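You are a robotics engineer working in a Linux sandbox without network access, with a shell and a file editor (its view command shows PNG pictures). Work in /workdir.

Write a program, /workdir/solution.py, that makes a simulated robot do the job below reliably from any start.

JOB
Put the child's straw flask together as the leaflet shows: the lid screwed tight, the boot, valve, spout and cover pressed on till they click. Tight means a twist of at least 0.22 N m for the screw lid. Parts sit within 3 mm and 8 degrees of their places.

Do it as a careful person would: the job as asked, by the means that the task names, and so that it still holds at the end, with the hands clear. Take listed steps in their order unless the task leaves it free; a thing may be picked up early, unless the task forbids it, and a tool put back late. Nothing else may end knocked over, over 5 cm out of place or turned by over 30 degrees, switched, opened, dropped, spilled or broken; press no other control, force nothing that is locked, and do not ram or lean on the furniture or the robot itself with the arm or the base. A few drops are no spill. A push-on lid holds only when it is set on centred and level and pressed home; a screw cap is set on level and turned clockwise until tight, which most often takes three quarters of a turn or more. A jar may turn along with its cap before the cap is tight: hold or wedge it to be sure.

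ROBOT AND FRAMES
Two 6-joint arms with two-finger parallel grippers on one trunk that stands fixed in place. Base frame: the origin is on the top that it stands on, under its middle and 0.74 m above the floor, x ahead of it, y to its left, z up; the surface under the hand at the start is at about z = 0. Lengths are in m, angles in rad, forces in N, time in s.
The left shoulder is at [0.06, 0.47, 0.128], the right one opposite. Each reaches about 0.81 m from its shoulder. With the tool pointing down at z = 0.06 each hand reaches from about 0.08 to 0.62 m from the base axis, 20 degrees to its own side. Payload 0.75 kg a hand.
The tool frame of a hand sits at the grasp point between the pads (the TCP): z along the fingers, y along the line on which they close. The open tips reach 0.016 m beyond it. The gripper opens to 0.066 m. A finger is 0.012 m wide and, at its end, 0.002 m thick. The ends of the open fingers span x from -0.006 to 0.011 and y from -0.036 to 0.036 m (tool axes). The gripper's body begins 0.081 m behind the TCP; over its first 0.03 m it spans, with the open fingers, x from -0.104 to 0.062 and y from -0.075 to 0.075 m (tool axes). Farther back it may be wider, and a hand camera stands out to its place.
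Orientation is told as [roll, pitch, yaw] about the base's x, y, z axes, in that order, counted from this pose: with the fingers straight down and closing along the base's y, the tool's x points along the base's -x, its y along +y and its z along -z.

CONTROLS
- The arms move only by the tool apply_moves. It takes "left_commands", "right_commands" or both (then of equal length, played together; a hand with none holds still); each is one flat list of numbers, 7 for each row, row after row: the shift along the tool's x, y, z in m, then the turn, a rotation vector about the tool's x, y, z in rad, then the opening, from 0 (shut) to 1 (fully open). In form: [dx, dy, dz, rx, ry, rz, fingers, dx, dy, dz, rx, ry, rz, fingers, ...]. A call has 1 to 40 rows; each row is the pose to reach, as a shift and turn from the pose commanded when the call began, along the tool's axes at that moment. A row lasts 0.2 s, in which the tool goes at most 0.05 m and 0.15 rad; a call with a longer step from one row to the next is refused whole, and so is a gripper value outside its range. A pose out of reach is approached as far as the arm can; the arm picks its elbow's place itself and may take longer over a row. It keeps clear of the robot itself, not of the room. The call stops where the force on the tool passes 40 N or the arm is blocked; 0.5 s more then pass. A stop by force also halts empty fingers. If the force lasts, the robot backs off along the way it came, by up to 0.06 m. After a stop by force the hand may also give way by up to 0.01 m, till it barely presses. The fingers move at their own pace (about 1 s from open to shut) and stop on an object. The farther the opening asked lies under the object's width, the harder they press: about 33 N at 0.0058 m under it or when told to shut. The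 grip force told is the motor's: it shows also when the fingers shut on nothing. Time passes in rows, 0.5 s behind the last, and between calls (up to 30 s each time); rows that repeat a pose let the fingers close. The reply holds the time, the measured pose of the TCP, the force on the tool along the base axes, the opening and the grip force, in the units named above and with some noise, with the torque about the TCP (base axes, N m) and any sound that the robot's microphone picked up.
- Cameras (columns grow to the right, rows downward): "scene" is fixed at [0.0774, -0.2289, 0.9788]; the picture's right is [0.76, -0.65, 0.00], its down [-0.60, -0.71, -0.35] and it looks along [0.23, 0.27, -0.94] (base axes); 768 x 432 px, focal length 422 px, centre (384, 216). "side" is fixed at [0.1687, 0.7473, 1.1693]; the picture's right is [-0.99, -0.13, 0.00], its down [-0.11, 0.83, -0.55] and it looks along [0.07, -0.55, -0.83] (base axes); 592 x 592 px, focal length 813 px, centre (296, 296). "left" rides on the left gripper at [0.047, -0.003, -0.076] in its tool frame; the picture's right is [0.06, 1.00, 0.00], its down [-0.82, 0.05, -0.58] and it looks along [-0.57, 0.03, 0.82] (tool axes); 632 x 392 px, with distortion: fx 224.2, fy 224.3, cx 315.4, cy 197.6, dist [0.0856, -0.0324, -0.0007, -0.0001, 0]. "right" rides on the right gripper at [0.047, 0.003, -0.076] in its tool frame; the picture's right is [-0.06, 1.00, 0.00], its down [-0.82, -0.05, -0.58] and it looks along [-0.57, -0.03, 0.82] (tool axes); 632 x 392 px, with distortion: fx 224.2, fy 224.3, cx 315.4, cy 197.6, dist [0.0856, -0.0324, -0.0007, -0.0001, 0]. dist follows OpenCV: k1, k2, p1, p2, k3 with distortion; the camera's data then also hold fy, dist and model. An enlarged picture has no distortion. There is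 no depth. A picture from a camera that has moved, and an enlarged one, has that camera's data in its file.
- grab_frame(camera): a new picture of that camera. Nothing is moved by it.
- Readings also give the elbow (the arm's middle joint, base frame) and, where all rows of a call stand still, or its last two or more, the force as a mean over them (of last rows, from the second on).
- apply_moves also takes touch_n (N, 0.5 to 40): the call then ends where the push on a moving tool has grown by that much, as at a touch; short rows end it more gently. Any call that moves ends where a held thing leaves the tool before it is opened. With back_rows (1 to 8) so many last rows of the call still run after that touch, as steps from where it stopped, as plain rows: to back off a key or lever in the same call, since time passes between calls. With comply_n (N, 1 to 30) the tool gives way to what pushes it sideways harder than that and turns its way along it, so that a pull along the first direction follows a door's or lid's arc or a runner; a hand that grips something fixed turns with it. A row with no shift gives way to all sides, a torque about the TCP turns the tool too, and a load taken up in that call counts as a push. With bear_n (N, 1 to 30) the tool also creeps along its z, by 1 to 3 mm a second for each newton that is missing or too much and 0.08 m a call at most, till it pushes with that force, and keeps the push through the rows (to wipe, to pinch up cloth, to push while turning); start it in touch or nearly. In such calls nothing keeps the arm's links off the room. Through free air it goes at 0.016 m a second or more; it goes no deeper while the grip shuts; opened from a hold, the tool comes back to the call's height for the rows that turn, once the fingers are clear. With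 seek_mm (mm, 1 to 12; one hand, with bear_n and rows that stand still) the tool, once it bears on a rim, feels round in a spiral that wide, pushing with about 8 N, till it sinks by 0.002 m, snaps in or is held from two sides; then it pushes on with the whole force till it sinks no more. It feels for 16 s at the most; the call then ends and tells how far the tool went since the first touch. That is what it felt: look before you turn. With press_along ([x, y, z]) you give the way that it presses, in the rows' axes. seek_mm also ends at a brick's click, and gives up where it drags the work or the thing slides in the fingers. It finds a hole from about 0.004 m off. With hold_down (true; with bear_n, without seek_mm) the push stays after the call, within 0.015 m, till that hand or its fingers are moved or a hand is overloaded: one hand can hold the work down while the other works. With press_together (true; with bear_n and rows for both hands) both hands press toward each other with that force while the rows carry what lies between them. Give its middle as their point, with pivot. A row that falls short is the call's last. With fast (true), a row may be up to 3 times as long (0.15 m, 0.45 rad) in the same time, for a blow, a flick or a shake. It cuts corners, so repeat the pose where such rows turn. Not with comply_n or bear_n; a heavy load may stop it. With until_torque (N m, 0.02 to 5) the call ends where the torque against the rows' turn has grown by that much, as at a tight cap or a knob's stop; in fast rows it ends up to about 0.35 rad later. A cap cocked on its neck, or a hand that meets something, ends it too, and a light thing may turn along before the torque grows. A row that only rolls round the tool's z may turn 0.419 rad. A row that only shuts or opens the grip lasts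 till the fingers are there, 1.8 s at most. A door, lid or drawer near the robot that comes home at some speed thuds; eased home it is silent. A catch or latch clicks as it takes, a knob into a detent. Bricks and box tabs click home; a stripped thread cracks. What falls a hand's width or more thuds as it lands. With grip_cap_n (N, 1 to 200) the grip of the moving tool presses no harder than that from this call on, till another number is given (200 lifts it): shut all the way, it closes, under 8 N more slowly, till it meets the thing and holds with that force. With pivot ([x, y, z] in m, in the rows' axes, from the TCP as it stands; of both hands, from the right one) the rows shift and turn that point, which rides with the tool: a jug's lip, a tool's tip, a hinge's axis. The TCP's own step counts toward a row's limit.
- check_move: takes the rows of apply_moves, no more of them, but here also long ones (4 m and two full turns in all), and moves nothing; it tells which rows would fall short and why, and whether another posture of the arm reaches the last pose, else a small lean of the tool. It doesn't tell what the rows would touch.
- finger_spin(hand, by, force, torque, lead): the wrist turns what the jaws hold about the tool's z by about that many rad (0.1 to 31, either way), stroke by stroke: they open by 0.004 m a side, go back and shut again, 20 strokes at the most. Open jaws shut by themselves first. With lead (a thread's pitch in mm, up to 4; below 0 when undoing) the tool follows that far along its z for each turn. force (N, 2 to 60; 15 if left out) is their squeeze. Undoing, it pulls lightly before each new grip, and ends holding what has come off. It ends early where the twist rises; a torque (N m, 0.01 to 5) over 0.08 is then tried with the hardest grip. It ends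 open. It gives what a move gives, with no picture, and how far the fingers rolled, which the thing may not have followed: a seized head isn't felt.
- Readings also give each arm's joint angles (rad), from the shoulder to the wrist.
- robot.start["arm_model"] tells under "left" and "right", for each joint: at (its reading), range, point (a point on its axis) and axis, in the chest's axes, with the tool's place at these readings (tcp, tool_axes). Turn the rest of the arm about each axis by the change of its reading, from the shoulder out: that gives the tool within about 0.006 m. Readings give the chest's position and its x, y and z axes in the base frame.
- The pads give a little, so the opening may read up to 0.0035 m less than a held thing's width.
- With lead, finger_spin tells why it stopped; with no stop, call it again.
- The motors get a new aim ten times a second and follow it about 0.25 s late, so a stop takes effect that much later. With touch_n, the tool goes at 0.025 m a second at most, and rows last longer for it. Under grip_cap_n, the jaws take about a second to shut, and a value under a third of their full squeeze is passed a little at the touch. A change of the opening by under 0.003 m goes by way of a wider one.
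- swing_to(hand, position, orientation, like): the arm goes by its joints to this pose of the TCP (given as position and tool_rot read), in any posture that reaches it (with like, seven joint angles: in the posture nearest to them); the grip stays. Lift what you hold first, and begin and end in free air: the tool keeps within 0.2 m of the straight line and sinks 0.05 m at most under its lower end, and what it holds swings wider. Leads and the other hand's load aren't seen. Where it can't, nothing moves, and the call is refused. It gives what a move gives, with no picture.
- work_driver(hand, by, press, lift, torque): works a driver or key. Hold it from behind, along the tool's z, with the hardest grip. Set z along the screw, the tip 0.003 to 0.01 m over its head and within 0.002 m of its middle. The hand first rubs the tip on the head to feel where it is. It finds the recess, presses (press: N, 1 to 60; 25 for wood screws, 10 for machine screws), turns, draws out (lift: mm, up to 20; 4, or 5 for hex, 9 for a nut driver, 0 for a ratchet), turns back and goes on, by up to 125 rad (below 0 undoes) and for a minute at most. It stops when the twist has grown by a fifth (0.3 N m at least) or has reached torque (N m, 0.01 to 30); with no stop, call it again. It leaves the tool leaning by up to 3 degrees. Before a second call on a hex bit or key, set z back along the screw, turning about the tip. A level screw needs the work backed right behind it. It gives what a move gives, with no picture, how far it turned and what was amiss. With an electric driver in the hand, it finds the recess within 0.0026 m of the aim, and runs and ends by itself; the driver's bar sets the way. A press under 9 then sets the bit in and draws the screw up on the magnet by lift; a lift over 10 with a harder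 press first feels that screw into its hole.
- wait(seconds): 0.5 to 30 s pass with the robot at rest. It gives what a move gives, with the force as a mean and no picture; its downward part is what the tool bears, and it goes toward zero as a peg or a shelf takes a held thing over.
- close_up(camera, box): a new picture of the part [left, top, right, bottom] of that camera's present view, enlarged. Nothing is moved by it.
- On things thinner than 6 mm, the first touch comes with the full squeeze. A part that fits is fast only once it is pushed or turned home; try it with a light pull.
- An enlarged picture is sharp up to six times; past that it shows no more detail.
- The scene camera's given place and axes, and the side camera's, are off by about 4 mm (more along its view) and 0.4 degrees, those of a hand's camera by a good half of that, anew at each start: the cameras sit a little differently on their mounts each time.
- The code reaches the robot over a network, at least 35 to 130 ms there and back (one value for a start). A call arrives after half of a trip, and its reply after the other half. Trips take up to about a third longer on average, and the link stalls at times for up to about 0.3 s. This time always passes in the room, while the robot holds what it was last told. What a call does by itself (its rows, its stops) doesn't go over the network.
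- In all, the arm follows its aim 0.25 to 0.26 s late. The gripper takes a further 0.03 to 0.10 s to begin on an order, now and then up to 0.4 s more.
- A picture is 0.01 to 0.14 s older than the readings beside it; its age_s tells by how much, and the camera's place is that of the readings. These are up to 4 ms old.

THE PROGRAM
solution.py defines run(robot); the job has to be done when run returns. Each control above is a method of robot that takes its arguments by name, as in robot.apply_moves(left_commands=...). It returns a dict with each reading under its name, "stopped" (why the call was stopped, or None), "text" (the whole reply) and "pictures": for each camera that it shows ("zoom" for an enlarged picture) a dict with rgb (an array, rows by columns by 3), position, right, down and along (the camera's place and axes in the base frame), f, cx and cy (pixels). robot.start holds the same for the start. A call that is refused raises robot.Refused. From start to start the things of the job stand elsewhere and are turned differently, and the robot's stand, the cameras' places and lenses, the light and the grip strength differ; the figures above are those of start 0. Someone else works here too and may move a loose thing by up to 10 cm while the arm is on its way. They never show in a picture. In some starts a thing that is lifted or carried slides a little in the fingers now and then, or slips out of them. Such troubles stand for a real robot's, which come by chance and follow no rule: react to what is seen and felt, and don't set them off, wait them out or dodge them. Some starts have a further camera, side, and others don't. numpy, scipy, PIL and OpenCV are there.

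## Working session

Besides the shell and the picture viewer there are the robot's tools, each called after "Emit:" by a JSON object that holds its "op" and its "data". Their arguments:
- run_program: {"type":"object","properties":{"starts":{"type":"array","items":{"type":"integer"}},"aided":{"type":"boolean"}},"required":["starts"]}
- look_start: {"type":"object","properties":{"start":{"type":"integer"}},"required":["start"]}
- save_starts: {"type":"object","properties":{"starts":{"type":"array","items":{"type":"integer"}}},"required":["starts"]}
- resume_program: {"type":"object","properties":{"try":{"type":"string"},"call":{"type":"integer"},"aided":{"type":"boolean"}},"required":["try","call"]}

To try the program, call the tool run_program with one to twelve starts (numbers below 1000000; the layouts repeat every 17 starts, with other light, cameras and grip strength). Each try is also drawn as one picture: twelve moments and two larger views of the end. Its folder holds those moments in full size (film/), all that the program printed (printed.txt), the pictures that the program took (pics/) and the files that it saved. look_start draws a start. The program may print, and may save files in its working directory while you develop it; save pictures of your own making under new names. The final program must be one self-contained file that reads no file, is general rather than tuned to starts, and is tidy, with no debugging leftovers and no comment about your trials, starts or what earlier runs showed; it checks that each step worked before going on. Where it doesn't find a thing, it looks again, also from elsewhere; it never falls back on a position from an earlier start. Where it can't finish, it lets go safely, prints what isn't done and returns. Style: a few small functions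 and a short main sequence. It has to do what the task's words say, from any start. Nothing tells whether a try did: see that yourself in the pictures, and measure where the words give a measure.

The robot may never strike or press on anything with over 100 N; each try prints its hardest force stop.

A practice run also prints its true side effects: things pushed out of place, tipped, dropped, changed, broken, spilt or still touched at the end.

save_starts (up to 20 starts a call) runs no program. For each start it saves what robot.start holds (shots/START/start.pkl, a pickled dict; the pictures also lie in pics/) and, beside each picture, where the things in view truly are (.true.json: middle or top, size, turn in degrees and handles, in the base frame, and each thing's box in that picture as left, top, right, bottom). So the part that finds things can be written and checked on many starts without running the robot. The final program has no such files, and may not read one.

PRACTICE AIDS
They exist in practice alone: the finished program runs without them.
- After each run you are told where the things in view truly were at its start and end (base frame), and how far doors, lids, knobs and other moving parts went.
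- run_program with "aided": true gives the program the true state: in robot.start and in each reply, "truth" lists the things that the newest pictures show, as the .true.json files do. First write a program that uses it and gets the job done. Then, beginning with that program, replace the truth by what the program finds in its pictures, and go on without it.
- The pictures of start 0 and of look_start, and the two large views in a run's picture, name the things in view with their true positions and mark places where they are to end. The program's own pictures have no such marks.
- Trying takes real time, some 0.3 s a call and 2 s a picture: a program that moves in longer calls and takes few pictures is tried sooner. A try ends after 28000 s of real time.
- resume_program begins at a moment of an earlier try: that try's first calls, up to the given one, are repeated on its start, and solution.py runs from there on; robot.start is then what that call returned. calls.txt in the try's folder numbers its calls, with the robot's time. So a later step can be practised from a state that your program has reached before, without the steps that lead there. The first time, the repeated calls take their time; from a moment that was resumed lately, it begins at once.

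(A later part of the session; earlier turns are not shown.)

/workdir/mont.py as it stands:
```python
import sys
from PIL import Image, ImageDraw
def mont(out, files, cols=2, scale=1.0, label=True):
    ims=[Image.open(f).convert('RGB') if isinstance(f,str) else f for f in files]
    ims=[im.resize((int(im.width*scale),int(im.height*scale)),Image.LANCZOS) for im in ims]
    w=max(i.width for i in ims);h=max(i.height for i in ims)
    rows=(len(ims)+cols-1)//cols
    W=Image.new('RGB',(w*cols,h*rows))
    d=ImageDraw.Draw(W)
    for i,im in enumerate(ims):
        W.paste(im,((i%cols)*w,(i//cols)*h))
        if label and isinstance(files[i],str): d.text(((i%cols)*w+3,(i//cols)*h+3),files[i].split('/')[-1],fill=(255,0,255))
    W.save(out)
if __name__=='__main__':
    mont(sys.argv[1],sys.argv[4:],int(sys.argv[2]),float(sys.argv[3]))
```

```bash
cd /workdir && cat dev/build.py dev/harness.py dev/tr.py dev/dry.py dev/sum.py tmp/ed.py tmp/l1.py tmp/l2.py; ls runs | tail -20
```

```text
import glob,re,sys
s=''.join(open(f).read() for f in sorted(glob.glob('/workdir/src/[a-z]_*.py'))).rstrip()+'\n'
open('/workdir/dev/flask.py','w').write(s.replace("\nUP = ","\nfrom tr import trace\nUP = ",1))
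if 'final' in sys.argv: open('/workdir/solution.py','w').write(re.sub(r'(?m)^ *trace\(.*\n','',s))
"""dev harness: logs every call, sends prints to out.txt"""
import sys,pickle,traceback,numpy as np,time
from base import Rec
import tr
np.set_printoptions(precision=2,suppress=True,linewidth=200)
def harness(robot,fn):
    rb=Rec(robot); rb.offset=0; tr.RB[0]=rb; so=sys.stdout; sys.stdout=open('out.txt','w',buffering=1); t=time.time()
    try: fn(rb); tr.truth(); print('END %d calls %.0f s real %.0f cpu'%(len(rb.log),time.time()-t,time.process_time()))
    except Exception: traceback.print_exc(file=sys.stdout); print(traceback.format_exc()[-200:],file=so)
    finally: rb.save(); sys.stdout.close(); sys.stdout=so
"""dev tracing: compact log lines, overlays, checkpoints"""
import numpy as np,os,pickle,time,sys,traceback
from PIL import Image
from dbg import draw
from prof import SHORT,true_base
N=[0]; SAVE=[True]; KEEP=[.75]; RB=[None]; MISS=[]
def c(): return 'c%d'%(len(RB[0].log)-1+RB[0].offset) if RB[0] else ''
def mm(v,d=1): return str((np.asarray(v)*1e3).round(d).tolist()).replace(' ','')
def overlay(pic,part,o,R,veil,found,args):
    N[0]+=1
    if SAVE[0]:
        os.makedirs('v',exist_ok=True); Image.fromarray(draw(pic,part.shape,o,R,veil)).save('v/%03d.jpg'%N[0],quality=85)
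        if found<KEEP[0] and args:
            slim={k:v for k,v in pic.items() if k in('rgb','f','fy','cx','cy','dist','position','right','down','along')}
            if veil: keep=veil.pic; veil.pic=slim
            pickle.dump((slim,part.shape,part.o,part.R,*args,veil),open('v/%03d.pkl'%N[0],'wb'))
            if veil: veil.pic=keep
def truth(*names):
    rb=RB[0]
    if not rb or 'truth' not in rb.start: return
    T={SHORT.get(t['name'],t['name']):t for t in rb.grab_frame(camera='scene')['truth']}
    print('   truth',*['%s(%.0f,%.0f,%.0f%s)'%(n,*(true_base(t)[:2]*1e3),t['foot_top_z'][0]*1e3,' TILT%d'%t['tilt'] if t['tilt']>1 else '') for n,t in T.items() if n in (names or SHORT.values())])
def arm(h):
    r=h.robot.last; return 'F%s T%s open %.1f grip %.0f %s %s'%(h.force.tolist(),h.torque.tolist(),h.opening*1e3,r[h.side+'_finger_force'],h.heard,(h.stopped or '')[:70])
def trace(kind,*a):
    if kind=='miss': MISS.append(a[0]); return
    if MISS: print('  settle x%d last %s'%(len(MISS),mm(MISS[-1]))); MISS.clear()
    if kind in('look','hold'):
        hand,part,pic,veil,found,o,R,spread,ds,lean=a; overlay(pic,part,o,R,veil,found,(spread,ds,lean))
        ch=np.r_[o-part.o,np.cross(part.R[:,2],R[:,2])[:2]]
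        print(' %s#%d %s %s %s %.2f %s s%.0f'%(kind,N[0],c(),hand.side[0],part.name,found,mm(ch),spread*1e3),end='' if kind=='look' and found>=.6 else '\n')
    elif kind=='spot':
        cam,part,pic,veil,found,o,R,score=a; overlay(pic,part,o,R,veil,found,None)
        print(' spot#%d %s %s %s %.2f/%.2f at %s dz %.0f up %.1f'%(N[0],c(),getattr(cam,'side',None) or cam.name,part.name,found,score,mm(part.o[:2],0),(o[2]-part.o[2])*1e3,part.R[2,2]))
    elif kind=='chi': print(' chi %.1f'%a[0])
    elif kind=='travel': print(' travel',c(),a[0].side[0],'need %.0f'%(a[1]*1e3)) if a[1]<.004 else 0
    elif kind=='found': pass
    elif kind=='shut': h=a[0]; R=h.pose()[1]; print(' SHUT',c(),h.side,a[1].name,mm(a[1].o,0),'pitch %.2f q6 %.1f'%(np.arccos(-R[2,2]),h.q[5]),arm(h))
    elif kind=='lower': print(' lower',c(),round(a[1],4),mm(a[2]),arm(a[0]))
    elif kind=='stroke': print(' stroke',c(),'%.2f q6 %.2f z %.1f'%(a[1],a[0].q[5],a[0].pose()[0][2]*1e3),arm(a[0]))
    elif kind=='trouble': print('!! TROUBLE',c(),[f'{f.name}:{f.lineno}' for f in traceback.extract_tb(sys.exc_info()[2])]); truth()
    elif kind=='step':
        job,name,args=a; truth(*[n for n in list(job.heights)[-1:]+['flask'] if n in job.heights]); rb=RB[0]
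        print('== STEP',name,*args,c(),'t=%.0f'%rb.last['clock'],flush=True)
        things=job.hands+job.cameras
        for h in things: h.robot=None
        for h in job.hands: h.view=None
        os.makedirs('ck',exist_ok=True); pickle.dump((job,int(c()[1:])),open('ck/%s.pkl'%'_'.join([name,*args]),'wb'))
        for h in things: h.robot=rb
    elif kind=='site':
        if a[1] or trace.site!=mm(a[0],0): trace.site=mm(a[0],0); print(' site',trace.site,a[1])
    else: print(' ',kind,*a)
trace.site=None
def load(path):
    job,RB[0].offset=pickle.load(open(path,'rb'))
    for h in job.hands+job.cameras: h.robot=RB[0]
    return job
"""dry run of planning: perfect robot, perfect sight"""
import sys,pickle,time,numpy as np; sys.path.insert(0,'/workdir/dev')
import flask as F, tr
from prof import SHORT
class Rb:
    Refused=KeyError
    def __init__(s): s.start=pickle.load(open('/workdir/shots/0/start.pkl','rb')); s.log=[]
EV=[]
def trace(kind,*a):
    if kind=='shut': h=a[0]; EV.append('%s:%s%.1f'%(a[1].name,h.side[0],np.arccos(-h.pose()[1][2,2])))
    if kind=="travel" and a[1]<.002: EV.append("!%.0f"%(a[1]*1e3))
    if kind=='trouble':
        import traceback; EV.append('TROUBLE %s %s'%(sys.exc_info()[1],[f.name for f in traceback.extract_tb(sys.exc_info()[2])])); raise SystemExit
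F.trace=trace
def send(s,aims,grip=None,**o):
    s.grip=s.grip if grip is None else grip
    for a in aims:
        (p,R),(p0,R0)=F.links(s.side,a)[-1],F.links(s.side,s.aim)[-1]
        if np.linalg.norm(p-p0)>.05 or np.linalg.norm(F.angle(R@R0.T))>.15: EV.append('STEP')
        s.aim=s.q=a
    s.stopped='torque' if 'until_torque' in o else None; s.torque=np.ones(3); s.heard='snap'
    s.opening=s.grip*.066 if s.grip else s.width
    ROWS[0]+=len(aims)
ROWS=[0]
def watch(s,part): s.part=part; s.width=.055 if s.side=='left' and part.name=='stack' and 'lid' in JOB[0].heights else part.facts.width
JOB=[None]
F.Arm.send=send; F.Arm.slack=lambda s,q:(np.zeros(6),np.zeros(6)); F.Arm.strain=lambda s,p,f:np.zeros(6)
F.Hand.watch=watch; F.Hand.look=lambda s,*a,**k:True; F.Hand.measure=lambda s,part,*a,**k:part; F.Hand.seat_camera=lambda s:True
def dry(parts,seed=0):
    rng=np.random.default_rng(seed); peg=np.roll(np.arange(180)==0,rng.integers(180))*1.
    F.find_peg=lambda *a:peg
    def survey(job):
        for n,(o,yaw) in parts.items():
            p=F.Part(n,o,F.rz(yaw)); job.note(F.stacked({},p) if n=='boot' else p)
    F.survey=survey; EV.clear(); ROWS[0]=0
    J=F.Job
    def mk(rb): JOB[0]=J(rb); return JOB[0]
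    F.Job=mk; t=time.time()
    try: F.run(Rb())
    except SystemExit: pass
    finally: F.Job=J
    return ' '.join(EV),JOB[0],time.time()-t
def layouts():
    from prof import true_base
    L=pickle.load(open('/workdir/tmp/layouts.pkl','rb'))
    return {k:{SHORT[n]:(true_base(t),np.radians(t['yaw'])) for n,t in T.items() if n in SHORT and SHORT[n] in F.SHAPES} for k,T in L.items()}
if __name__=='__main__':
    L=layouts()
    for k in [int(a) for a in sys.argv[1:]] or sorted(L):
        ev,job,t=dry(L[k],k); print(k,(job.stack.o[:2]*1e3).round(),'%.0fs %d rows'%(t,ROWS[0]),ev,flush=True)
"""summary of a run: python3 dev/sum.py 028"""
import sys,glob,re,pickle,numpy as np
for d in sorted(glob.glob('/workdir/runs/%s_*'%sys.argv[1]),key=lambda d:int(d.split('start')[1])):
    n=int(d.split('start')[1]); L=open(d+'/out.txt').read().split('\n'); step=''; ev=[]
    for i,l in enumerate(L):
        if l.startswith('== STEP'): step=' '.join(l.split()[2:-2]).replace('mount ','')
        if l.startswith('!! TROUBLE'): ev.append('   [%s %s] %s @%s'%(step,l.split()[2],L[i-1].split('  ')[-1][-110:],','.join(re.findall(r"'(\w+):",l)[2:5])))
    print('%d (L%d) %s | last step: %s'%(n,n%17,L[-2][:90],step)); 
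    for e in ev[:int(sys.argv[2]) if len(sys.argv)>2 else 4]: print(e)
    if len(ev)>4: print('   ... %d troubles'%len(ev))
def sub(f,a,b,n=1):
    f='/workdir/src/'+f if not f.startswith('/') else f
    s=open(f).read(); assert s.count(a)>=1,(f,a[:60]); open(f,'w').write(s.replace(a,b) if n==0 else s.replace(a,b,n))
def cut(f,start,end,new):
    """replace from start up to (not including) end"""
    f='/workdir/src/'+f; s=open(f).read(); i=s.index(start); j=s.index(end,i+1) if end else len(s); open(f,'w').write(s[:i]+new+s[j:])
import pickle,sys
L=pickle.load(open(sys.argv[1]+'/log.pkl','rb'))
for i in map(int,sys.argv[2:]):
    n,k,r=L[i]; print(i,n,{a:(b if not isinstance(b,list) else len(b)//7) for a,b in k.items()}); print('   ',r['text'][:700].replace('\n',' | '))
import pickle,sys,re,numpy as np
L=pickle.load(open(sys.argv[1]+'/log.pkl','rb')); h=sys.argv[2]
for i in range(int(sys.argv[3]),int(sys.argv[4])+1):
    n,k,r=L[i]
    if n!='apply_moves': print(i,n); continue
    m=re.search(r'(hand out of reach.*|stopped.*)',r['text'])
    print(i,len(list(k.values())[0])//7,(np.array(r[h+'_position'])*1e3).round(1).tolist(),np.delete(r[h+'_joint angles'],2).round(2).tolist(),'F',r[h+'_force'],r[h+'_opening'],m.group(1)[:230] if m else '')
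025_start6
025_start9
026_start0
026_start29
026_start4
027_start0
027_start29
027_start4
028_start100
028_start101
028_start102
028_start103
028_start104
028_start105
028_start106
028_start107
028_start108
028_start109
028_start110
028_start111
```

```bash
cd /workdir && python3 dev/sum.py 028 8; cat dev/full.py; cat runs/028_start101/out.txt | cut -c1-220
```

```text
100 (L15) END 393 calls 1294 s real 118 cpu | last step: cover
   [flask c35] the fingers missed the stack @clear_site,move,pick
   [ring c100] the left hand has no clear way @fetch,pick,close_on
101 (L16) END 438 calls 1431 s real 97 cpu | last step: cover
   [flask c45] the fingers missed the stack @clear_site,move,pick
102 (L0) flask.Trouble: too many tries | last step: valve
   [find_lid_peg c226] the left arm was stopped: out of reach @use,park,travel
   [valve c295] row 1 steps farther than a row can; nothing moved @line_up,study,travel
   [valve c334] the flask is not where it was @line_up,study
   [valve c350] the stack is not where it was @clear_site,move,pick
   [valve c367] the stack is not where it was @clear_site,move,pick
   [valve c384] the stack is not where it was @clear_site,move,pick
   [valve c401] the stack is not where it was @clear_site,move,pick
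   [valve c418] the stack is not where it was @clear_site,move,pick
   ... 8 troubles
103 (L1) END 465 calls 1754 s real 163 cpu | last step: cover
   [flask c55] the flask is not where it was @line_up,study
   [flask c95] the flask is not where it was @line_up,study
   [flask c117] the flask is not where it was @line_up,study
   [flask c155] the flask is not where it was @line_up,study
   [flask c177] the flask is not where it was @line_up,study
   ... 5 troubles
104 (L2) END 496 calls 1645 s real 174 cpu | last step: cover
   [flask c63] settle x3 last [-4.0,-11.0,-31.9] @clear_site,move_aside,move
105 (L3) END 339 calls 1095 s real 50 cpu | last step: cover
106 (L4) END 360 calls 1214 s real 81 cpu | last step: cover
   [flask c35] the fingers missed the stack @clear_site,move,pick
107 (L5) END 370 calls 1369 s real 130 cpu | last step: cover
   [find_lid_peg c241] the left arm was stopped: out of reach @use,park,travel
108 (L6) END 343 calls 1141 s real 58 cpu | last step: cover
109 (L7) END 342 calls 1102 s real 56 cpu | last step: cover
110 (L8) flask.Trouble: too many tries | last step: lid
   [seal c117] the fingers missed the seal @fetch,pick,close_on
   [lid c190] the lid is not home @
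   [lid c212] no hand gets at the stack @clear_site,move_aside
   [lid c231] no hand gets at the stack @clear_site,move_aside
   [lid c250] no hand gets at the stack @clear_site,move_aside
   [lid c269] no hand gets at the stack @clear_site,move_aside
   [lid c336] settle x5 last [-1.5,-0.5,-9.4] @clear_site,move,pick
   [lid c409] settle x5 last [-3.9,-1.5,-10.9] @clear_site,move,pick
   ... 8 troubles
111 (L9) END 415 calls 1457 s real 130 cpu | last step: cover
   [find_lid_peg c258] the left arm was stopped: out of reach @use,park,travel
import sys,os; sys.path.insert(0,'/workdir/dev')
from harness import harness
import flask
def run(robot): harness(robot,flask.run)
   truth boot(154,-209,0) ring(138,173,0) seal(243,374,0) straw(110,-323,5) flask(148,-92,0) lid(171,264,0) valve(254,47,0) spout(-74,-100,0) cover(184,8,0)
== STEP get_ready c1 t=0
   truth boot(154,-209,0) ring(138,173,0) seal(243,374,0) straw(110,-323,5) flask(148,-92,0) lid(171,264,0) valve(254,47,0) spout(-74,-100,0) cover(184,8,0)
== STEP survey c6 t=7
 spot#1 c8 scene stack 0.91/0.91 at [152.0,-212.0] dz -3 up 1.0
 spot#2 c9 scene flask 0.92/0.92 at [147.0,-96.0] dz 5 up 1.0
 spot#3 c10 scene ring 0.82/0.82 at [135.0,171.0] dz 1 up 1.0
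 spot#4 c11 scene ring 0.42/0.23 at [403.0,-83.0] dz -41 up 1.0
 spot#5 c12 scene ring 0.35/0.34 at [194.0,10.0] dz 56 up 1.0
 spot#6 c13 scene ring 0.52/0.52 at [173.0,-95.0] dz 51 up 1.0
 spot#7 c14 scene seal 0.96/0.96 at [242.0,376.0] dz 12 up 1.0
 spot#8 c15 scene lid 0.87/0.87 at [168.0,260.0] dz 3 up 1.0
 spot#9 c16 scene straw 0.99/0.99 at [108.0,-327.0] dz -28 up 1.0
 spot#10 c17 scene valve 0.91/0.91 at [252.0,44.0] dz -1 up 1.0
 spot#11 c18 scene spout 0.94/0.94 at [-78.0,-104.0] dz 2 up 1.0
 spot#12 c19 scene cover 0.99/0.99 at [182.0,6.0] dz 3 up 1.0
   truth boot(154,-209,0) ring(138,173,0) seal(243,374,0) straw(110,-323,5) flask(148,-92,0) lid(171,264,0) valve(254,47,0) spout(-74,-100,0) cover(184,8,0)
== STEP mount flask c20 t=7
 site [180.0,-180.0,0.0] ['cover']
 look#13 c22 r cover 0.94 [7.4,10.1,3.5,-7.3,-55.0] s45 chi 4.0
 look#14 c24 r cover 0.95 [1.4,-4.6,-0.8,-10.5,0.5] s10 chi 5.4
  settle x5 last [-0.8,-0.5,-1.1]
 SHUT c29 right cover [181.0,9.0,0.0] pitch 0.00 q6 -0.6 F[-0.4, 1.7, 9.2] T[-0.26, 0.04, -0.01] open 55.1 grip 22  
 hold#15 c32 r cover 0.98 [0.3,0.8,0.1,-3.2,4.0] s12
  settle x2 last [0.5,-0.2,-0.8]
 look#16 c38 r stack 0.89 [2.2,4.9,-1.2,-6.7,0.0] s22 chi 1.7
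 look#17 c40 r stack 0.10 [-11.3,1.8,18.9,12.7,-21.7] s5
 look#18 c42 r stack 0.14 [-7.4,8.8,11.4,26.1,0.8] s5
  settle x3 last [-0.3,0.3,-1.0]
 SHUT c45 right stack [153.0,-208.0,-0.0] pitch 0.01 q6 0.3 F[-0.5, 0.5, 2.6] T[-0.14, 0.05, 0.01] open 0.0 grip 15  
the fingers missed the stack
!! TROUBLE c45 ['attempt:1610', 'mount:1464', 'clear_site:1346', 'move:1325', 'pick:1290', 'close_on:1286']
   truth boot(232,-176,0) ring(138,173,0) seal(243,374,0) straw(110,-323,5) flask(148,-92,0) lid(171,264,0) valve(254,47,0) spout(-74,-100,0) cover(21,-181,0)
 spot#19 c53 scene stack 0.89/0.89 at [230.0,-179.0] dz -3 up 1.0
 spot#20 c54 scene flask 0.92/0.92 at [147.0,-96.0] dz 5 up 1.0
 spot#21 c55 scene ring 0.82/0.82 at [135.0,171.0] dz 1 up 1.0
 spot#22 c56 scene ring 0.43/0.24 at [403.0,-83.0] dz -41 up 1.0
 spot#23 c57 scene ring 0.52/0.51 at [173.0,-94.0] dz 61 up 1.0
 spot#24 c58 scene ring 0.38/0.26 at [17.0,-184.0] dz 112 up 1.0
 spot#25 c59 scene seal 0.93/0.93 at [242.0,376.0] dz 12 up 1.0
 spot#26 c60 scene lid 0.86/0.86 at [168.0,263.0] dz 3 up 1.0
 spot#27 c61 scene straw 0.97/0.97 at [108.0,-327.0] dz -29 up 1.0
 spot#28 c62 scene valve 0.90/0.90 at [252.0,44.0] dz -1 up 1.0
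 spot#29 c63 scene spout 0.94/0.94 at [-78.0,-104.0] dz 3 up 1.0
 spot#30 c64 scene cover 0.97/0.97 at [17.0,-185.0] dz 4 up 1.0
 site [200.0,-180.0,0.0] []
 look#31 c66 r stack 0.92 [-1.6,3.2,-1.0,-9.4,-4.0] s21 chi 1.2
 look#32 c68 r stack 0.86 [-0.4,0.6,0.4,-3.6,2.0] s5 chi 2.0
  settle x9 last [-0.0,1.3,1.2]
 SHUT c78 right stack [229.0,-176.0,0.0] pitch 0.01 q6 -2.2 F[-0.2, -1.1, -0.4] T[-0.02, 0.04, -0.03] open 60.5 grip 21  
 hold#33 c81 r stack 0.89 [-0.1,0.6,0.1,0.1,0.2] s12
  settle x2 last [-0.2,1.8,-0.4]
 look#34 c87 r flask 0.89 [2.7,-2.2,1.4,-0.7,2.4] s21 chi 2.3
 look#35 c89 r flask 0.91 [-0.6,0.2,0.7,-1.5,0.8] s4 chi 3.4
  settle x9 last [-0.2,1.1,2.8]
 SHUT c99 right flask [146.0,-93.0,1.0] pitch 0.00 q6 -0.1 F[0.0, 4.5, -0.4] T[-0.17, 0.01, -0.01] open 54.4 grip 22  
 hold#36 c101 r flask 0.85 [-1.2,1.4,0.3,5.1,4.0] s12
 look#37 c102 r stack 0.87 [1.4,-0.0,-0.9,-0.9,0.6] s17 chi 0.6
 look#38 c104 r stack 0.86 [-1.9,-0.4,0.1,-4.4,0.5] s6 chi 6.8
 hold#39 c106 r flask 0.94 [-0.4,-0.7,0.2,-3.4,-2.3] s12
  settle x4 last [-0.4,0.4,-0.8]
 lower c111 0.015 [-1.7,-1.6,-3.3] F[-0.1, -0.9, 11.8] T[-0.21, -0.15, -0.01] open 54.5 grip 23  
 lower c112 0.004 [2.1,2.8,2.1] F[0.2, -0.1, 8.0] T[-0.26, 0.0, 0.0] open 53.6 grip 20  
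 lower c113 8 [1.6,2.4,2.5] F[0.0, 2.1, 3.4] T[0.03, -0.03, 0.0] open 53.6 grip 20  
 lower c114 14 [1.5,1.7,3.4] F[-2.2, -0.4, 0.7] T[0.13, -0.02, 0.02] open 53.6 grip 20  
 lower c115 20 [1.5,1.2,4.3] F[-1.2, -1.4, -0.6] T[0.14, -0.02, 0.01] open 53.6 grip 20  
  settle x3 last [0.1,-0.4,1.3]
   truth flask(201,-181,4)
== STEP mount ring c123 t=194
 look#40 c125 r ring 0.83 [-3.3,3.7,-0.0,12.1,-1.3] s22 chi 2.4
 look#41 c127 r ring 0.82 [-0.7,-0.8,0.3,-2.8,8.4] s5 chi 5.6
  settle x9 last [-2.2,0.5,0.8]
 SHUT c137 right ring [133.0,173.0,0.0] pitch 0.45 q6 -0.3 F[-0.8, -5.3, -0.1] T[0.11, 0.01, -0.02] open 53.8 grip 22 snap 
 hold#42 c140 r ring 0.62 [-1.1,0.1,-0.1,-5.3,-4.6] s12
 look#43 c141 r stack 0.79 [-2.3,-1.1,0.8,-2.3,4.3] s15 chi 1.3
 look#44 c143 r stack 0.89 [-1.0,0.9,0.3,1.0,2.3] s6 chi 1.4
 hold#45 c145 r ring 0.62 [-0.9,-0.4,0.0,-2.3,3.0] s12
  settle x7 last [-0.2,-0.5,-0.4]
 lower c153 0.113 [-0.2,-0.2,2.1] F[1.1, 3.2, 1.6] T[-0.16, 0.05, 0.0] open 53.8 grip 22  
 lower c154 0.095 [-0.1,0.4,0.8] F[-0.6, 1.2, 2.7] T[-0.1, 0.04, 0.03] open 53.8 grip 22  
 hold#46 c158 r ring 0.74 [0.2,-0.7,-0.8,-6.1,1.0] s6
  sits ring [-1.68  1.1 ] 0.1 0.4
   truth ring(201,-182,94) flask(201,-181,4)
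== STEP mount seal c159 t=245
 look#47 c162 l seal 0.94 [-2.0,4.1,0.9,8.9,3.6] s38 chi 0.3
 look#48 c164 l seal 0.88 [5.2,0.9,-0.3,14.2,6.2] s13 chi 3.4
  settle x6 last [1.4,-1.1,1.0]
 SHUT c171 left seal [243.0,373.0,0.0] pitch 0.00 q6 2.2 F[-1.6, 2.3, 0.6] T[0.03, 0.12, 0.04] open 41.4 grip 22  
 hold#49 c174 l seal 0.80 [1.1,0.1,0.1,7.0,3.3] s12
  settle x2 last [0.2,-0.3,1.3]
 look#50 c181 r seal 0.84 [1.6,1.3,1.0,14.9,7.4] s17 chi 4.7
 look#51 c183 r seal 0.78 [-0.3,0.2,0.2,-5.1,3.1] s4 chi 2.3
  settle x6 last [-0.4,-0.3,1.0]
 SHUT c189 right seal [161.0,1.0,0.0] pitch 0.00 q6 -0.1 F[-0.9, -2.2, 1.3] T[0.14, -0.03, -0.03] open 41.2 grip 22  
 hold#52 c191 r seal 0.80 [0.6,0.2,-0.2,-11.1,-3.4] s12
 look#53 c192 r stack 0.72 [1.1,-0.8,0.0,-2.1,-2.8] s14 chi 0.4
 look#54 c194 r stack 0.66 [-0.8,0.5,0.1,0.1,2.5] s5 chi 3.0
 hold#55 c196 r seal 0.78 [-0.9,-0.3,0.4,-6.2,-11.5] s12
  settle x5 last [0.1,-0.3,-0.9]
 lower c201 0.116 [0.2,0.4,-0.8] F[-1.1, -0.1, 2.7] T[-0.15, 0.04, 0.01] open 41.2 grip 22  
 hold#56 c205 r seal 0.71 [-0.5,-0.4,0.2,8.9,-12.0] s6
  sits seal [-1.03  1.4 ] 0.3 0.9
   truth seal(201,-181,112) flask(201,-181,4)
== STEP mount lid c206 t=336
 look#57 c209 l lid 0.88 [-0.4,-3.8,-1.7,-23.1,-8.2] s23 chi 8.0
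 look#58 c211 l lid 0.86 [0.4,0.5,-1.4,7.0,5.2] s5 chi 4.1
  settle x7 last [0.1,-1.3,1.7]
 SHUT c219 left lid [168.0,262.0,-1.0] pitch 0.00 q6 0.1 F[-0.9, 0.8, -1.1] T[-0.08, -0.01, -0.01] open 54.9 grip 21  
 hold#59 c221 l lid 0.84 [0.6,0.3,0.7,-5.4,-6.2] s12
  settle x2 last [0.3,0.3,0.8]
 look#60 c229 r lid 0.80 [-0.5,2.4,-1.0,-0.7,-0.9] s17 chi 1.7
 look#61 c231 r lid 0.86 [-0.2,-0.3,-0.2,0.3,-0.8] s4 chi 1.2
  settle x6 last [-0.2,-0.0,0.1]
 SHUT c237 right lid [159.0,2.0,-0.0] pitch 0.01 q6 -0.1 F[0.7, -0.4, 7.5] T[-0.1, 0.21, 0.04] open 54.4 grip 22  
 hold#62 c239 r lid 0.90 [-0.1,0.5,0.0,-1.5,-0.2] s12
 look#63 c240 r stack 0.71 [-0.1,-0.2,-0.0,3.4,1.7] s14 chi 0.5
 look#64 c242 r stack 0.64 [0.1,0.0,1.6,2.2,-0.0] s5 chi 6.6
 hold#65 c244 r lid 0.91 [-0.9,-0.3,0.2,-1.7,3.1] s12
  settle x6 last [-0.4,-0.1,-0.9]
 lower c250 0.117 [-0.9,-0.5,-1.1] F[-1.1, -0.5, 0.8] T[0.03, -0.05, 0.01] open 54.2 grip 22  
 lower c251 0.112 [-0.2,-0.1,0.5] F[1.7, 2.1, 1.5] T[-0.16, -0.01, -0.02] open 54.2 grip 22  
 hold#66 c255 r lid 0.89 [0.2,-0.3,-2.2,-0.9,-2.6] s6
  sits lid [-2.59  0.4 ] 0.3 0.2
   truth flask(201,-181,4) lid(201,-182,112)
== STEP screw_lid c256 t=422
 look#67 c258 r stack 0.80 [-0.5,-0.2,-1.3,-1.1,2.7] s15 chi 1.3
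 look#68 c260 r stack 0.76 [-0.4,0.2,-0.7,0.8,1.7] s4 chi 1.8
  settle x5 last [-0.4,0.5,-0.2]
 SHUT c265 right stack [200.0,-182.0,-0.0] pitch 0.00 q6 -2.9 F[0.6, 0.3, 5.2] T[-0.14, -0.02, 0.01] open 54.9 grip 22  
 stroke c266 5.64 q6 2.76 z 133.6 F[-0.5, 0.7, 5.5] T[-0.25, 0.19, 0.01] open 54.9 grip 22 pop 
  settle x3 last [-0.5,-0.5,-0.1]
 stroke c274 11.28 q6 2.76 z 131.4 F[0.0, 0.6, 4.1] T[-0.16, 0.04, -0.01] open 54.7 grip 23 popsnap 
  settle x4 last [0.8,0.3,0.5]
 look#69 c284 l stack 0.78 [0.7,0.6,4.0,-4.7,-31.6] s29 chi 6.1
 look#70 c286 l stack 0.83 [-0.3,0.5,-0.5,1.3,-4.2] s6 chi 1.6
  settle x2 last [0.0,0.3,2.0]
 look#71 c288 l stack 0.85 [0.2,0.0,-0.2,-1.2,-2.3] s5 chi 0.5
  settle x3 last [-1.4,0.0,-0.5]
 stroke c293 13.08 q6 0.15 z 129.2 F[0.5, -2.6, 1.6] T[0.24, 0.23, 0.05] open 54.2 grip 22 popsnap 
  settle x3 last [0.2,0.1,-0.1]
 stroke c300 14.44 q6 -0.30 z 130.2 F[1.8, 1.7, 2.3] T[-0.13, 0.16, -0.23] open 55.1 grip 22 popsnap stopped in row 32 (right hand): the torque grew by the amount asked; t
 stroke c301 14.44 q6 -0.29 z 130.2 F[-0.3, 0.5, 0.9] T[-0.07, 0.12, 0.15] open 55.1 grip 22 popsnap 
 stroke c302 14.44 q6 -0.26 z 130.4 F[-2.7, -3.0, 0.2] T[0.17, -0.15, 0.23] open 55.1 grip 22 popsnap 
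 stroke c303 14.44 q6 -0.22 z 130.3 F[-0.6, -1.0, 0.2] T[0.18, -0.2, 0.21] open 55.1 grip 22 popsnap 
 stroke c304 14.44 q6 -0.20 z 130.2 F[0.2, 0.9, 2.1] T[-0.25, 0.06, 0.3] open 55.1 grip 22 popsnap 
 stroke c305 14.44 q6 -0.16 z 130.0 F[1.3, 1.8, 4.1] T[-0.25, 0.05, 0.38] open 55.1 grip 22 popsnap 
 stroke c306 14.44 q6 -0.13 z 130.1 F[-0.3, 0.6, 1.7] T[-0.07, 0.19, 0.35] open 55.1 grip 22 popsnap 
 stroke c307 14.44 q6 -0.09 z 130.0 F[0.2, 1.0, 3.3] T[-0.08, 0.18, 0.45] open 55.1 grip 22 popsnap 
   truth flask(194,-183,4) lid(194,-183,106)
== STEP find_lid_peg c314 t=563
 look#72 c318 r stack 0.87 [1.4,-1.4,-0.5,-0.2,-3.4] s14 chi 0.7
 look#73 c320 r stack 0.85 [-0.0,-0.1,-0.5,-1.1,1.0] s5 chi 0.8
  peg 284 0.92 0.34
   truth flask(194,-183,4) lid(194,-183,106)
== STEP mount straw c321 t=582
 look#74 c323 r straw 0.00 [0.0,0.0,0.0,0.0,0.0] s20
 look#75 c325 r straw 0.23 [10.8,-19.1,-13.1,-16.4,-3.8] s20
 look#76 c327 r straw 0.97 [1.1,4.5,-5.2,3.9,10.5] s20 chi 9.8
 look#77 c329 r straw 1.00 [-0.4,1.0,-0.0,-0.1,3.5] s5 chi 4.0
  settle x7 last [-0.5,0.4,0.9]
 SHUT c336 right straw [110.0,-324.0,3.0] pitch 0.45 q6 -0.3 F[-1.0, 0.0, 5.1] T[0.02, -0.01, 0.02] open 10.4 grip 22 popsnap 
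 hold#78 c338 r straw 0.90 [-0.4,0.4,-0.2,-7.0,0.4] s12
 look#79 c339 r stack 0.82 [0.4,0.2,1.5,5.8,-2.7] s14 chi 1.8
 look#80 c341 r stack 0.84 [-0.6,0.5,0.2,-3.6,-0.4] s6 chi 1.5
 hold#81 c343 r straw 0.92 [-0.6,-0.9,0.2,-1.9,-1.4] s12
 look#82 c344 r stack 0.94 [0.2,-0.4,-0.4,-0.5,-0.5] s4 chi 0.7
  settle x5 last [0.6,0.1,-2.0]
 lower c349 0.137 [0.0,-1.1,-1.0] F[0.3, 5.6, 2.8] T[-0.14, -0.02, -0.09] open 10.4 grip 23  
 lower c350 0.031 [0.3,-0.0,-1.4] F[0.6, 1.5, 4.8] T[-0.14, 0.03, -0.04] open 10.4 grip 22  
 hold#83 c354 r straw 0.97 [-2.8,1.5,-7.2,2.0,6.4] s6
  sits straw [-0.61 -6.99] 0.5 0.4
   truth straw(193,-183,21) flask(194,-183,4)
== STEP mount valve c355 t=628
 look#84 c357 r valve 1.00 [-0.8,3.8,-0.9,0.1,-0.8] s19 chi 0.3
 look#85 c359 r valve 0.00 [0.0,0.0,0.0,0.0,0.0] s6
 look#86 c361 r valve 1.00 [-0.3,0.3,0.1,-0.3,-2.8] s5 chi 1.2
  settle x6 last [-0.3,0.6,-1.2]
 SHUT c367 right valve [251.0,48.0,-0.0] pitch 0.00 q6 -1.5 F[1.2, 2.7, 6.8] T[-0.09, 0.02, -0.06] open 11.0 grip 22  
 hold#87 c369 r valve 0.97 [-1.6,0.1,0.1,-5.7,7.2] s12
 look#88 c370 r stack 0.70 [0.2,-0.4,-0.3,-2.0,-2.4] s14 chi 0.4
 look#89 c372 r stack 0.79 [-0.4,-0.2,0.3,-1.8,3.1] s5 chi 1.7
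  peg 280 0.79 0.28
 hold#90 c374 r valve 0.97 [-0.8,-0.2,0.1,-0.6,0.4] s12
 look#91 c375 r stack 0.80 [-0.4,0.0,0.2,-0.6,1.5] s4 chi 0.6
  settle x3 last [-0.2,0.4,0.6]
 lower c379 0.138 [0.3,-0.9,-1.8] F[1.1, 2.0, 9.3] T[-0.12, 0.1, -0.04] open 11.0 grip 22  
 lower c380 8 [0.5,0.1,0.3] F[-0.4, -0.1, 1.0] T[0.01, 0.04, -0.01] open 11.0 grip 22 snap 
   truth flask(193,-183,4) valve(201,-168,137 TILT4)
== STEP mount spout c383 t=666
 look#92 c385 r spout 0.99 [-0.7,3.0,1.9,2.7,8.5] s19 chi 2.2
 look#93 c387 r spout 0.93 [0.3,-0.8,1.5,4.0,7.6] s5 chi 5.9
  settle x7 last [0.4,-0.4,-1.3]
 SHUT c394 right spout [-78.0,-102.0,0.0] pitch 0.30 q6 -1.6 F[0.1, -1.1, 6.7] T[0.01, 0.0, -0.07] open 20.2 grip 22 snap 
 hold#94 c397 r spout 0.95 [-0.4,-1.2,0.2,-2.0,-1.3] s12
 look#95 c398 r stack 0.73 [-0.6,-1.3,-0.5,-3.9,0.3] s14 chi 0.8
 look#96 c400 r stack 0.83 [0.2,0.7,0.4,-0.6,2.2] s5 chi 1.8
 hold#97 c402 r spout 0.96 [-0.4,-0.1,0.4,1.6,2.5] s12
 look#98 c403 r stack 0.83 [-0.3,0.0,0.3,-0.9,1.1] s4 chi 0.6
  settle x2 last [0.6,0.2,0.3]
 lower c406 0.146 [-0.1,-0.6,-2.4] F[1.6, -0.5, 7.8] T[0.03, 0.04, -0.03] open 20.0 grip 22  
 lower c407 0.138 [0.4,0.8,0.4] F[1.6, 2.1, 8.1] T[-0.23, 0.07, -0.04] open 20.0 grip 22 snap 
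   truth flask(193,-183,4) spout(193,-183,137)
== STEP mount cover c410 t=715
 look#99 c412 r cover 0.96 [0.6,1.7,-0.5,2.5,-1.7] s19 chi 0.6
 look#100 c414 r cover 0.97 [-0.2,0.2,-0.1,1.8,0.7] s4 chi 0.7
  settle x6 last [0.1,0.2,0.3]
 SHUT c420 right cover [18.0,-182.0,-0.0] pitch 0.00 q6 -0.2 F[-0.5, 0.2, 7.5] T[0.04, -0.07, -0.03] open 55.1 grip 22 snap 
 hold#101 c422 r cover 1.00 [-0.5,0.2,-0.2,5.0,-2.7] s12
 look#102 c423 r stack 0.77 [-0.3,0.0,0.2,0.5,-1.4] s14 chi 0.1
 look#103 c425 r stack 0.84 [-0.3,-0.2,0.3,0.7,2.4] s5 chi 0.9
 hold#104 c427 r cover 0.98 [-1.0,-0.1,0.3,0.5,0.1] s12
  settle x4 last [-0.5,-0.0,0.7]
 lower c431 0.143 [-0.3,-1.4,-0.4] F[0.4, -0.4, 1.9] T[-0.09, 0.08, 0.01] open 55.1 grip 22  
 lower c432 0.131 [-0.5,-0.9,-0.9] F[0.1, 0.4, 3.4] T[-0.17, 0.06, -0.02] open 55.1 grip 22  
 lower c433 8 [-0.5,-0.5,1.6] F[-0.7, -0.7, -2.4] T[0.14, -0.14, -0.02] open 55.1 grip 22 snap 
   truth boot(193,-183,0) ring(193,-184,94) seal(193,-183,112) straw(192,-183,21) flask(193,-183,4) lid(193,-183,106) valve(199,-167,137 TILT3) spout(193,-183,137) cover(193,-183,130)
END 438 calls 1431 s real 97 cpu
```

```bash
cd /workdir && cat > tmp/st.py <<'E'
import sys,glob,re,collections,numpy as np
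D=collections.defaultdict(list); S=collections.defaultdict(list)
for d in sorted(sum([glob.glob('runs/%s_*'%r) for r in sys.argv[1:]],[])):
    step=''
    for l in open(d+'/out.txt'):
        if l.startswith('== STEP'): step=' '.join(l.split()[2:-2]).replace('mount ','')
        for m in re.finditer(r'(look|hold)#(\d+) c\d+ (\w) (\w+) ([\d.]+)',l):
            k=m[1]+' '+m[4]+(' @'+step if m[4]=='stack' else ''); D[k].append((float(m[5]),d[-3:]+'#'+m[2]))
for k in sorted(D):
    v=sorted(D[k]); print('%-26s n=%3d med %.2f low:'%(k,len(v),np.median([a for a,_ in v])),' '.join('%.2f(%s)'%x for x in v[:6]))
E
python3 tmp/st.py 028; grep -h "sits" runs/028_*/out.txt | sort | awk '{printf "%s;", $0} END{print ""}' | tr -s ' ' | cut -c1-1800
```

```text
hold cover                 n= 23 med 1.00 low: 0.98(101#104) 0.98(101#15) 0.98(107#22) 0.99(104#160) 0.99(109#77) 0.99(111#95)
hold flask                 n= 29 med 0.88 low: 0.70(103#31) 0.73(103#60) 0.75(103#92) 0.76(103#15) 0.77(103#73) 0.78(103#89)
hold lid                   n= 43 med 0.90 low: 0.84(101#59) 0.86(102#39) 0.86(102#47) 0.86(111#46) 0.87(107#48) 0.88(100#61)
hold ring                  n= 40 med 0.83 low: 0.58(109#24) 0.59(109#27) 0.62(101#42) 0.62(101#45) 0.62(110#24) 0.62(110#27)
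hold seal                  n= 40 med 0.79 low: 0.53(111#37) 0.54(111#42) 0.61(107#44) 0.64(111#34) 0.68(111#38) 0.69(104#121)
hold spout                 n= 21 med 0.96 low: 0.93(103#141) 0.93(104#95) 0.93(111#85) 0.95(100#91) 0.95(101#94) 0.95(103#138)
hold stack @flask          n= 13 med 0.91 low: 0.86(107#25) 0.89(101#33) 0.89(103#12) 0.90(100#25) 0.90(104#20) 0.90(109#15)
hold straw                 n= 33 med 0.96 low: 0.85(106#71) 0.89(109#55) 0.90(101#78) 0.92(101#81) 0.92(111#68) 0.94(103#128)
hold valve                 n= 27 med 0.97 low: 0.60(102#85) 0.63(102#82) 0.68(102#87) 0.86(100#84) 0.93(100#87) 0.95(103#131)
look cover                 n= 27 med 0.97 low: 0.00(104#66) 0.93(104#159) 0.94(101#13) 0.94(108#76) 0.94(108#77) 0.94(109#73)
look flask                 n= 26 med 0.90 low: 0.00(104#59) 0.86(100#27) 0.86(104#100) 0.87(104#46) 0.87(109#16) 0.89(101#34)
look lid                   n= 34 med 0.88 low: 0.00(110#150) 0.00(110#195) 0.57(110#137) 0.63(110#182) 0.80(101#60) 0.81(111#45)
look ring                  n= 35 med 0.83 low: 0.77(106#42) 0.78(103#94) 0.80(104#106) 0.80(107#33) 0.80(109#22) 0.81(104#109)
look seal                  n= 33 med 0.82 low: 0.00(104#47) 0.66(105#33) 0.68(100#49) 0.71(105#34) 0.72(111#33) 0.73(105#29)
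look spout                 n= 33 med 0.97 low: 0.21(104#24) 0.29(104#21) 0.34(104#25) 0.53(104#22) 0.64(104#23) 0.93(101#93)
look stack @cover          n= 20 med 0.84 low: 0.76(111#93) 0.77(101#102) 0.79(100#99) 0.79(109#75) 0.80(108#79) 0.81(109#76)
look stack @find_lid_peg   n= 22 med 0.83 low: 0.73(111#61) 0.76(100#67) 0.78(103#119) 0.79(108#51) 0.80(106#68) 0.80(109#49)
look stack @flask          n= 81 med 0.87 low: 0.09(103#76) 0.10(101#17) 0.13(100#11) 0.13(103#18) 0.14(101#18) 0.16(100#12)
look stack @lid            n= 39 med 0.71 low: 0.00(110#136) 0.00(110#194) 0.30(110#148) 0.56(110#208) 0.57(110#162) 0.58(110#206)
look stack @ring           n= 24 med 0.87 low: 0.69(104#112) 0.70(108#29) 0.73(102#24) 0.76(111#28) 0.77(105#25) 0.79(101#43)
look stack @screw_lid      n= 55 med 0.82 low: 0.67(103#117) 0.68(103#116) 0.71(107#56) 0.72(107#55) 0.73(107#57) 0.73(109#45)
look stack @seal           n= 27 med 0.75 low: 0.60(111#36) 0.60(111#40) 0.64(111#35) 0.64(111#41) 0.66(101#54) 0.66(109#33)
look stack @spout          n= 30 med 0.80 low: 0.73(101#95) 0.73(111#89) 0.74(105#72) 0.74(107#84) 0.75(104#154) 0.77(103#139)
look stack @straw          n= 34 med 0.85 low: 0.65(108#57) 0.71(106#73) 0.79(102#69) 0.79(108#58) 0.79(111#69) 0.80(108#56)
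look stack @valve          n= 58 med 0.75 low: 0.00(102#90) 0.06(102#91) 0.08(102#89) 0.09(102#126) 0.14(102#136) 0.16(102#100)
look straw                 n= 30 med 0.97 low: 0.00(101#74) 0.23(101#75) 0.89(104#65) 0.91(110#188) 0.92(106#69) 0.93(105#54)
look valve                 n= 30 med 0.96 low: 0.00(101#85) 0.48(102#75) 0.60(102#74) 0.65(102#73) 0.88(104#84) 0.92(110#135)
 sits lid [ 0.53 -2.09] 0.3 0.2; sits lid [-1.23 -0.02] 0.6 0.3; sits lid [-1.3 -0.35] 0.9 0.3; sits lid [-1.35 0.2 ] 0.9 0.4; sits lid [-1.7 0.67] 1.0 0.4; sits lid [-1.73 -0.71] 0.3 0.2; sits lid [-1.74 0.96] 0.5 0.3; sits lid [-2.1 1.18] 1.8 0.4; sits lid [-2.17 0.63] 0.9 0.4; sits lid [-2.59 0.4 ] 0.3 0.2; sits lid [-3.4 2.61] 0.4 0.6; sits lid [-6.66 6.16] 0.0 0.1; sits ring [ 0.43 -0.68] 0.1 0.4; sits ring [ 2.3 -3.27] 0.6 1.6; sits ring [-0.26 -0.44] 0.3 0.2; sits ring [-0.52 0.21] 1.2 2.2; sits ring [-0.88 0.31] 0.3 0.6; sits ring [-0.93 0.15] 0.9 0.7; sits ring [-1.23 1.33] 0.3 0.4; sits ring [-1.68 1.1 ] 0.1 0.4; sits ring [-1.78 0.98] 0.5 0.1; sits ring [-1.97 1.07] 0.6 0.1; sits ring [-2.3 1.15] 1.0 0.4; sits ring [-3.37 2.79] 0.1 0.8; sits seal [ 0.51 -0.45] 0.6 1.1; sits seal [ 0.57 -0.12] 0.2 0.9; sits seal [-0.35 2.42] 0.2 0.1; sits seal [-0.5 1.84] 0.5 1.2; sits seal [-0.96 1.77] 0.4 1.2; sits seal [-1.03 1.4 ] 0.3 0.9; sits seal [-1.04 0.5 ] 0.4 1.4; sits seal [-1.11 3.19] 0.2 0.3; sits seal [0.15 0.05] 0.2 0.9; sits seal [0.29 1.26] 0.4 0.9; sits seal [0.66 1.54] 0.6 0.3; sits seal [0.91 1.4 ] 0.4 0.2; sits straw [-0.61 -6.99] 0.5 0.4; sits straw [-0.86 -7.16] 0.1 0.1; sits straw [-1.07 -6.71] 0.3 0.4; sits straw [-1.34 -6.53] 0.0 0.2; sits straw [-1.35 -7.18] 0.2 0.2; sits straw [-1.49 -6. ] 0.1 0.3; sits straw [-1.83 -5.1 ] 0.2 0.2; sits straw [-2.18 -5.5 ] 0.9 0.2; sits straw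 [-2.22 -5.86] 0.1 0.1; sits straw [-2.42 -4.69] 0.3 0.1; sits straw [-2.52 -6.31] 0.2 0.3;
```

```bash
cd /workdir && cat dev/dbg.py | head -40; rm -f tmp/a.png; python3 mont.py tmp/a.png 3 0.9 runs/028_start111/v/036.jpg runs/028_start111/v/037.jpg runs/028_start109/v/024.jpg runs/028_start101/v/064.jpg runs/028_start101/v/042.jpg runs/028_start105/v/033.jpg
```

```text
import numpy as np,cv2
from PIL import Image
def draw(pic,S,o,R,veil=None,img=None,col=None):
    img=pic['rgb'].copy() if img is None else img
    e=S.edges(o,R,pic,veil,5)
    for p,ou in zip(e['uv']-.5,e['border']): cv2.circle(img,(int(p[0]*8),int(p[1]*8)),7,col or((255,0,255) if ou else (0,255,255)),-1,cv2.LINE_AA,3)
    return img
```

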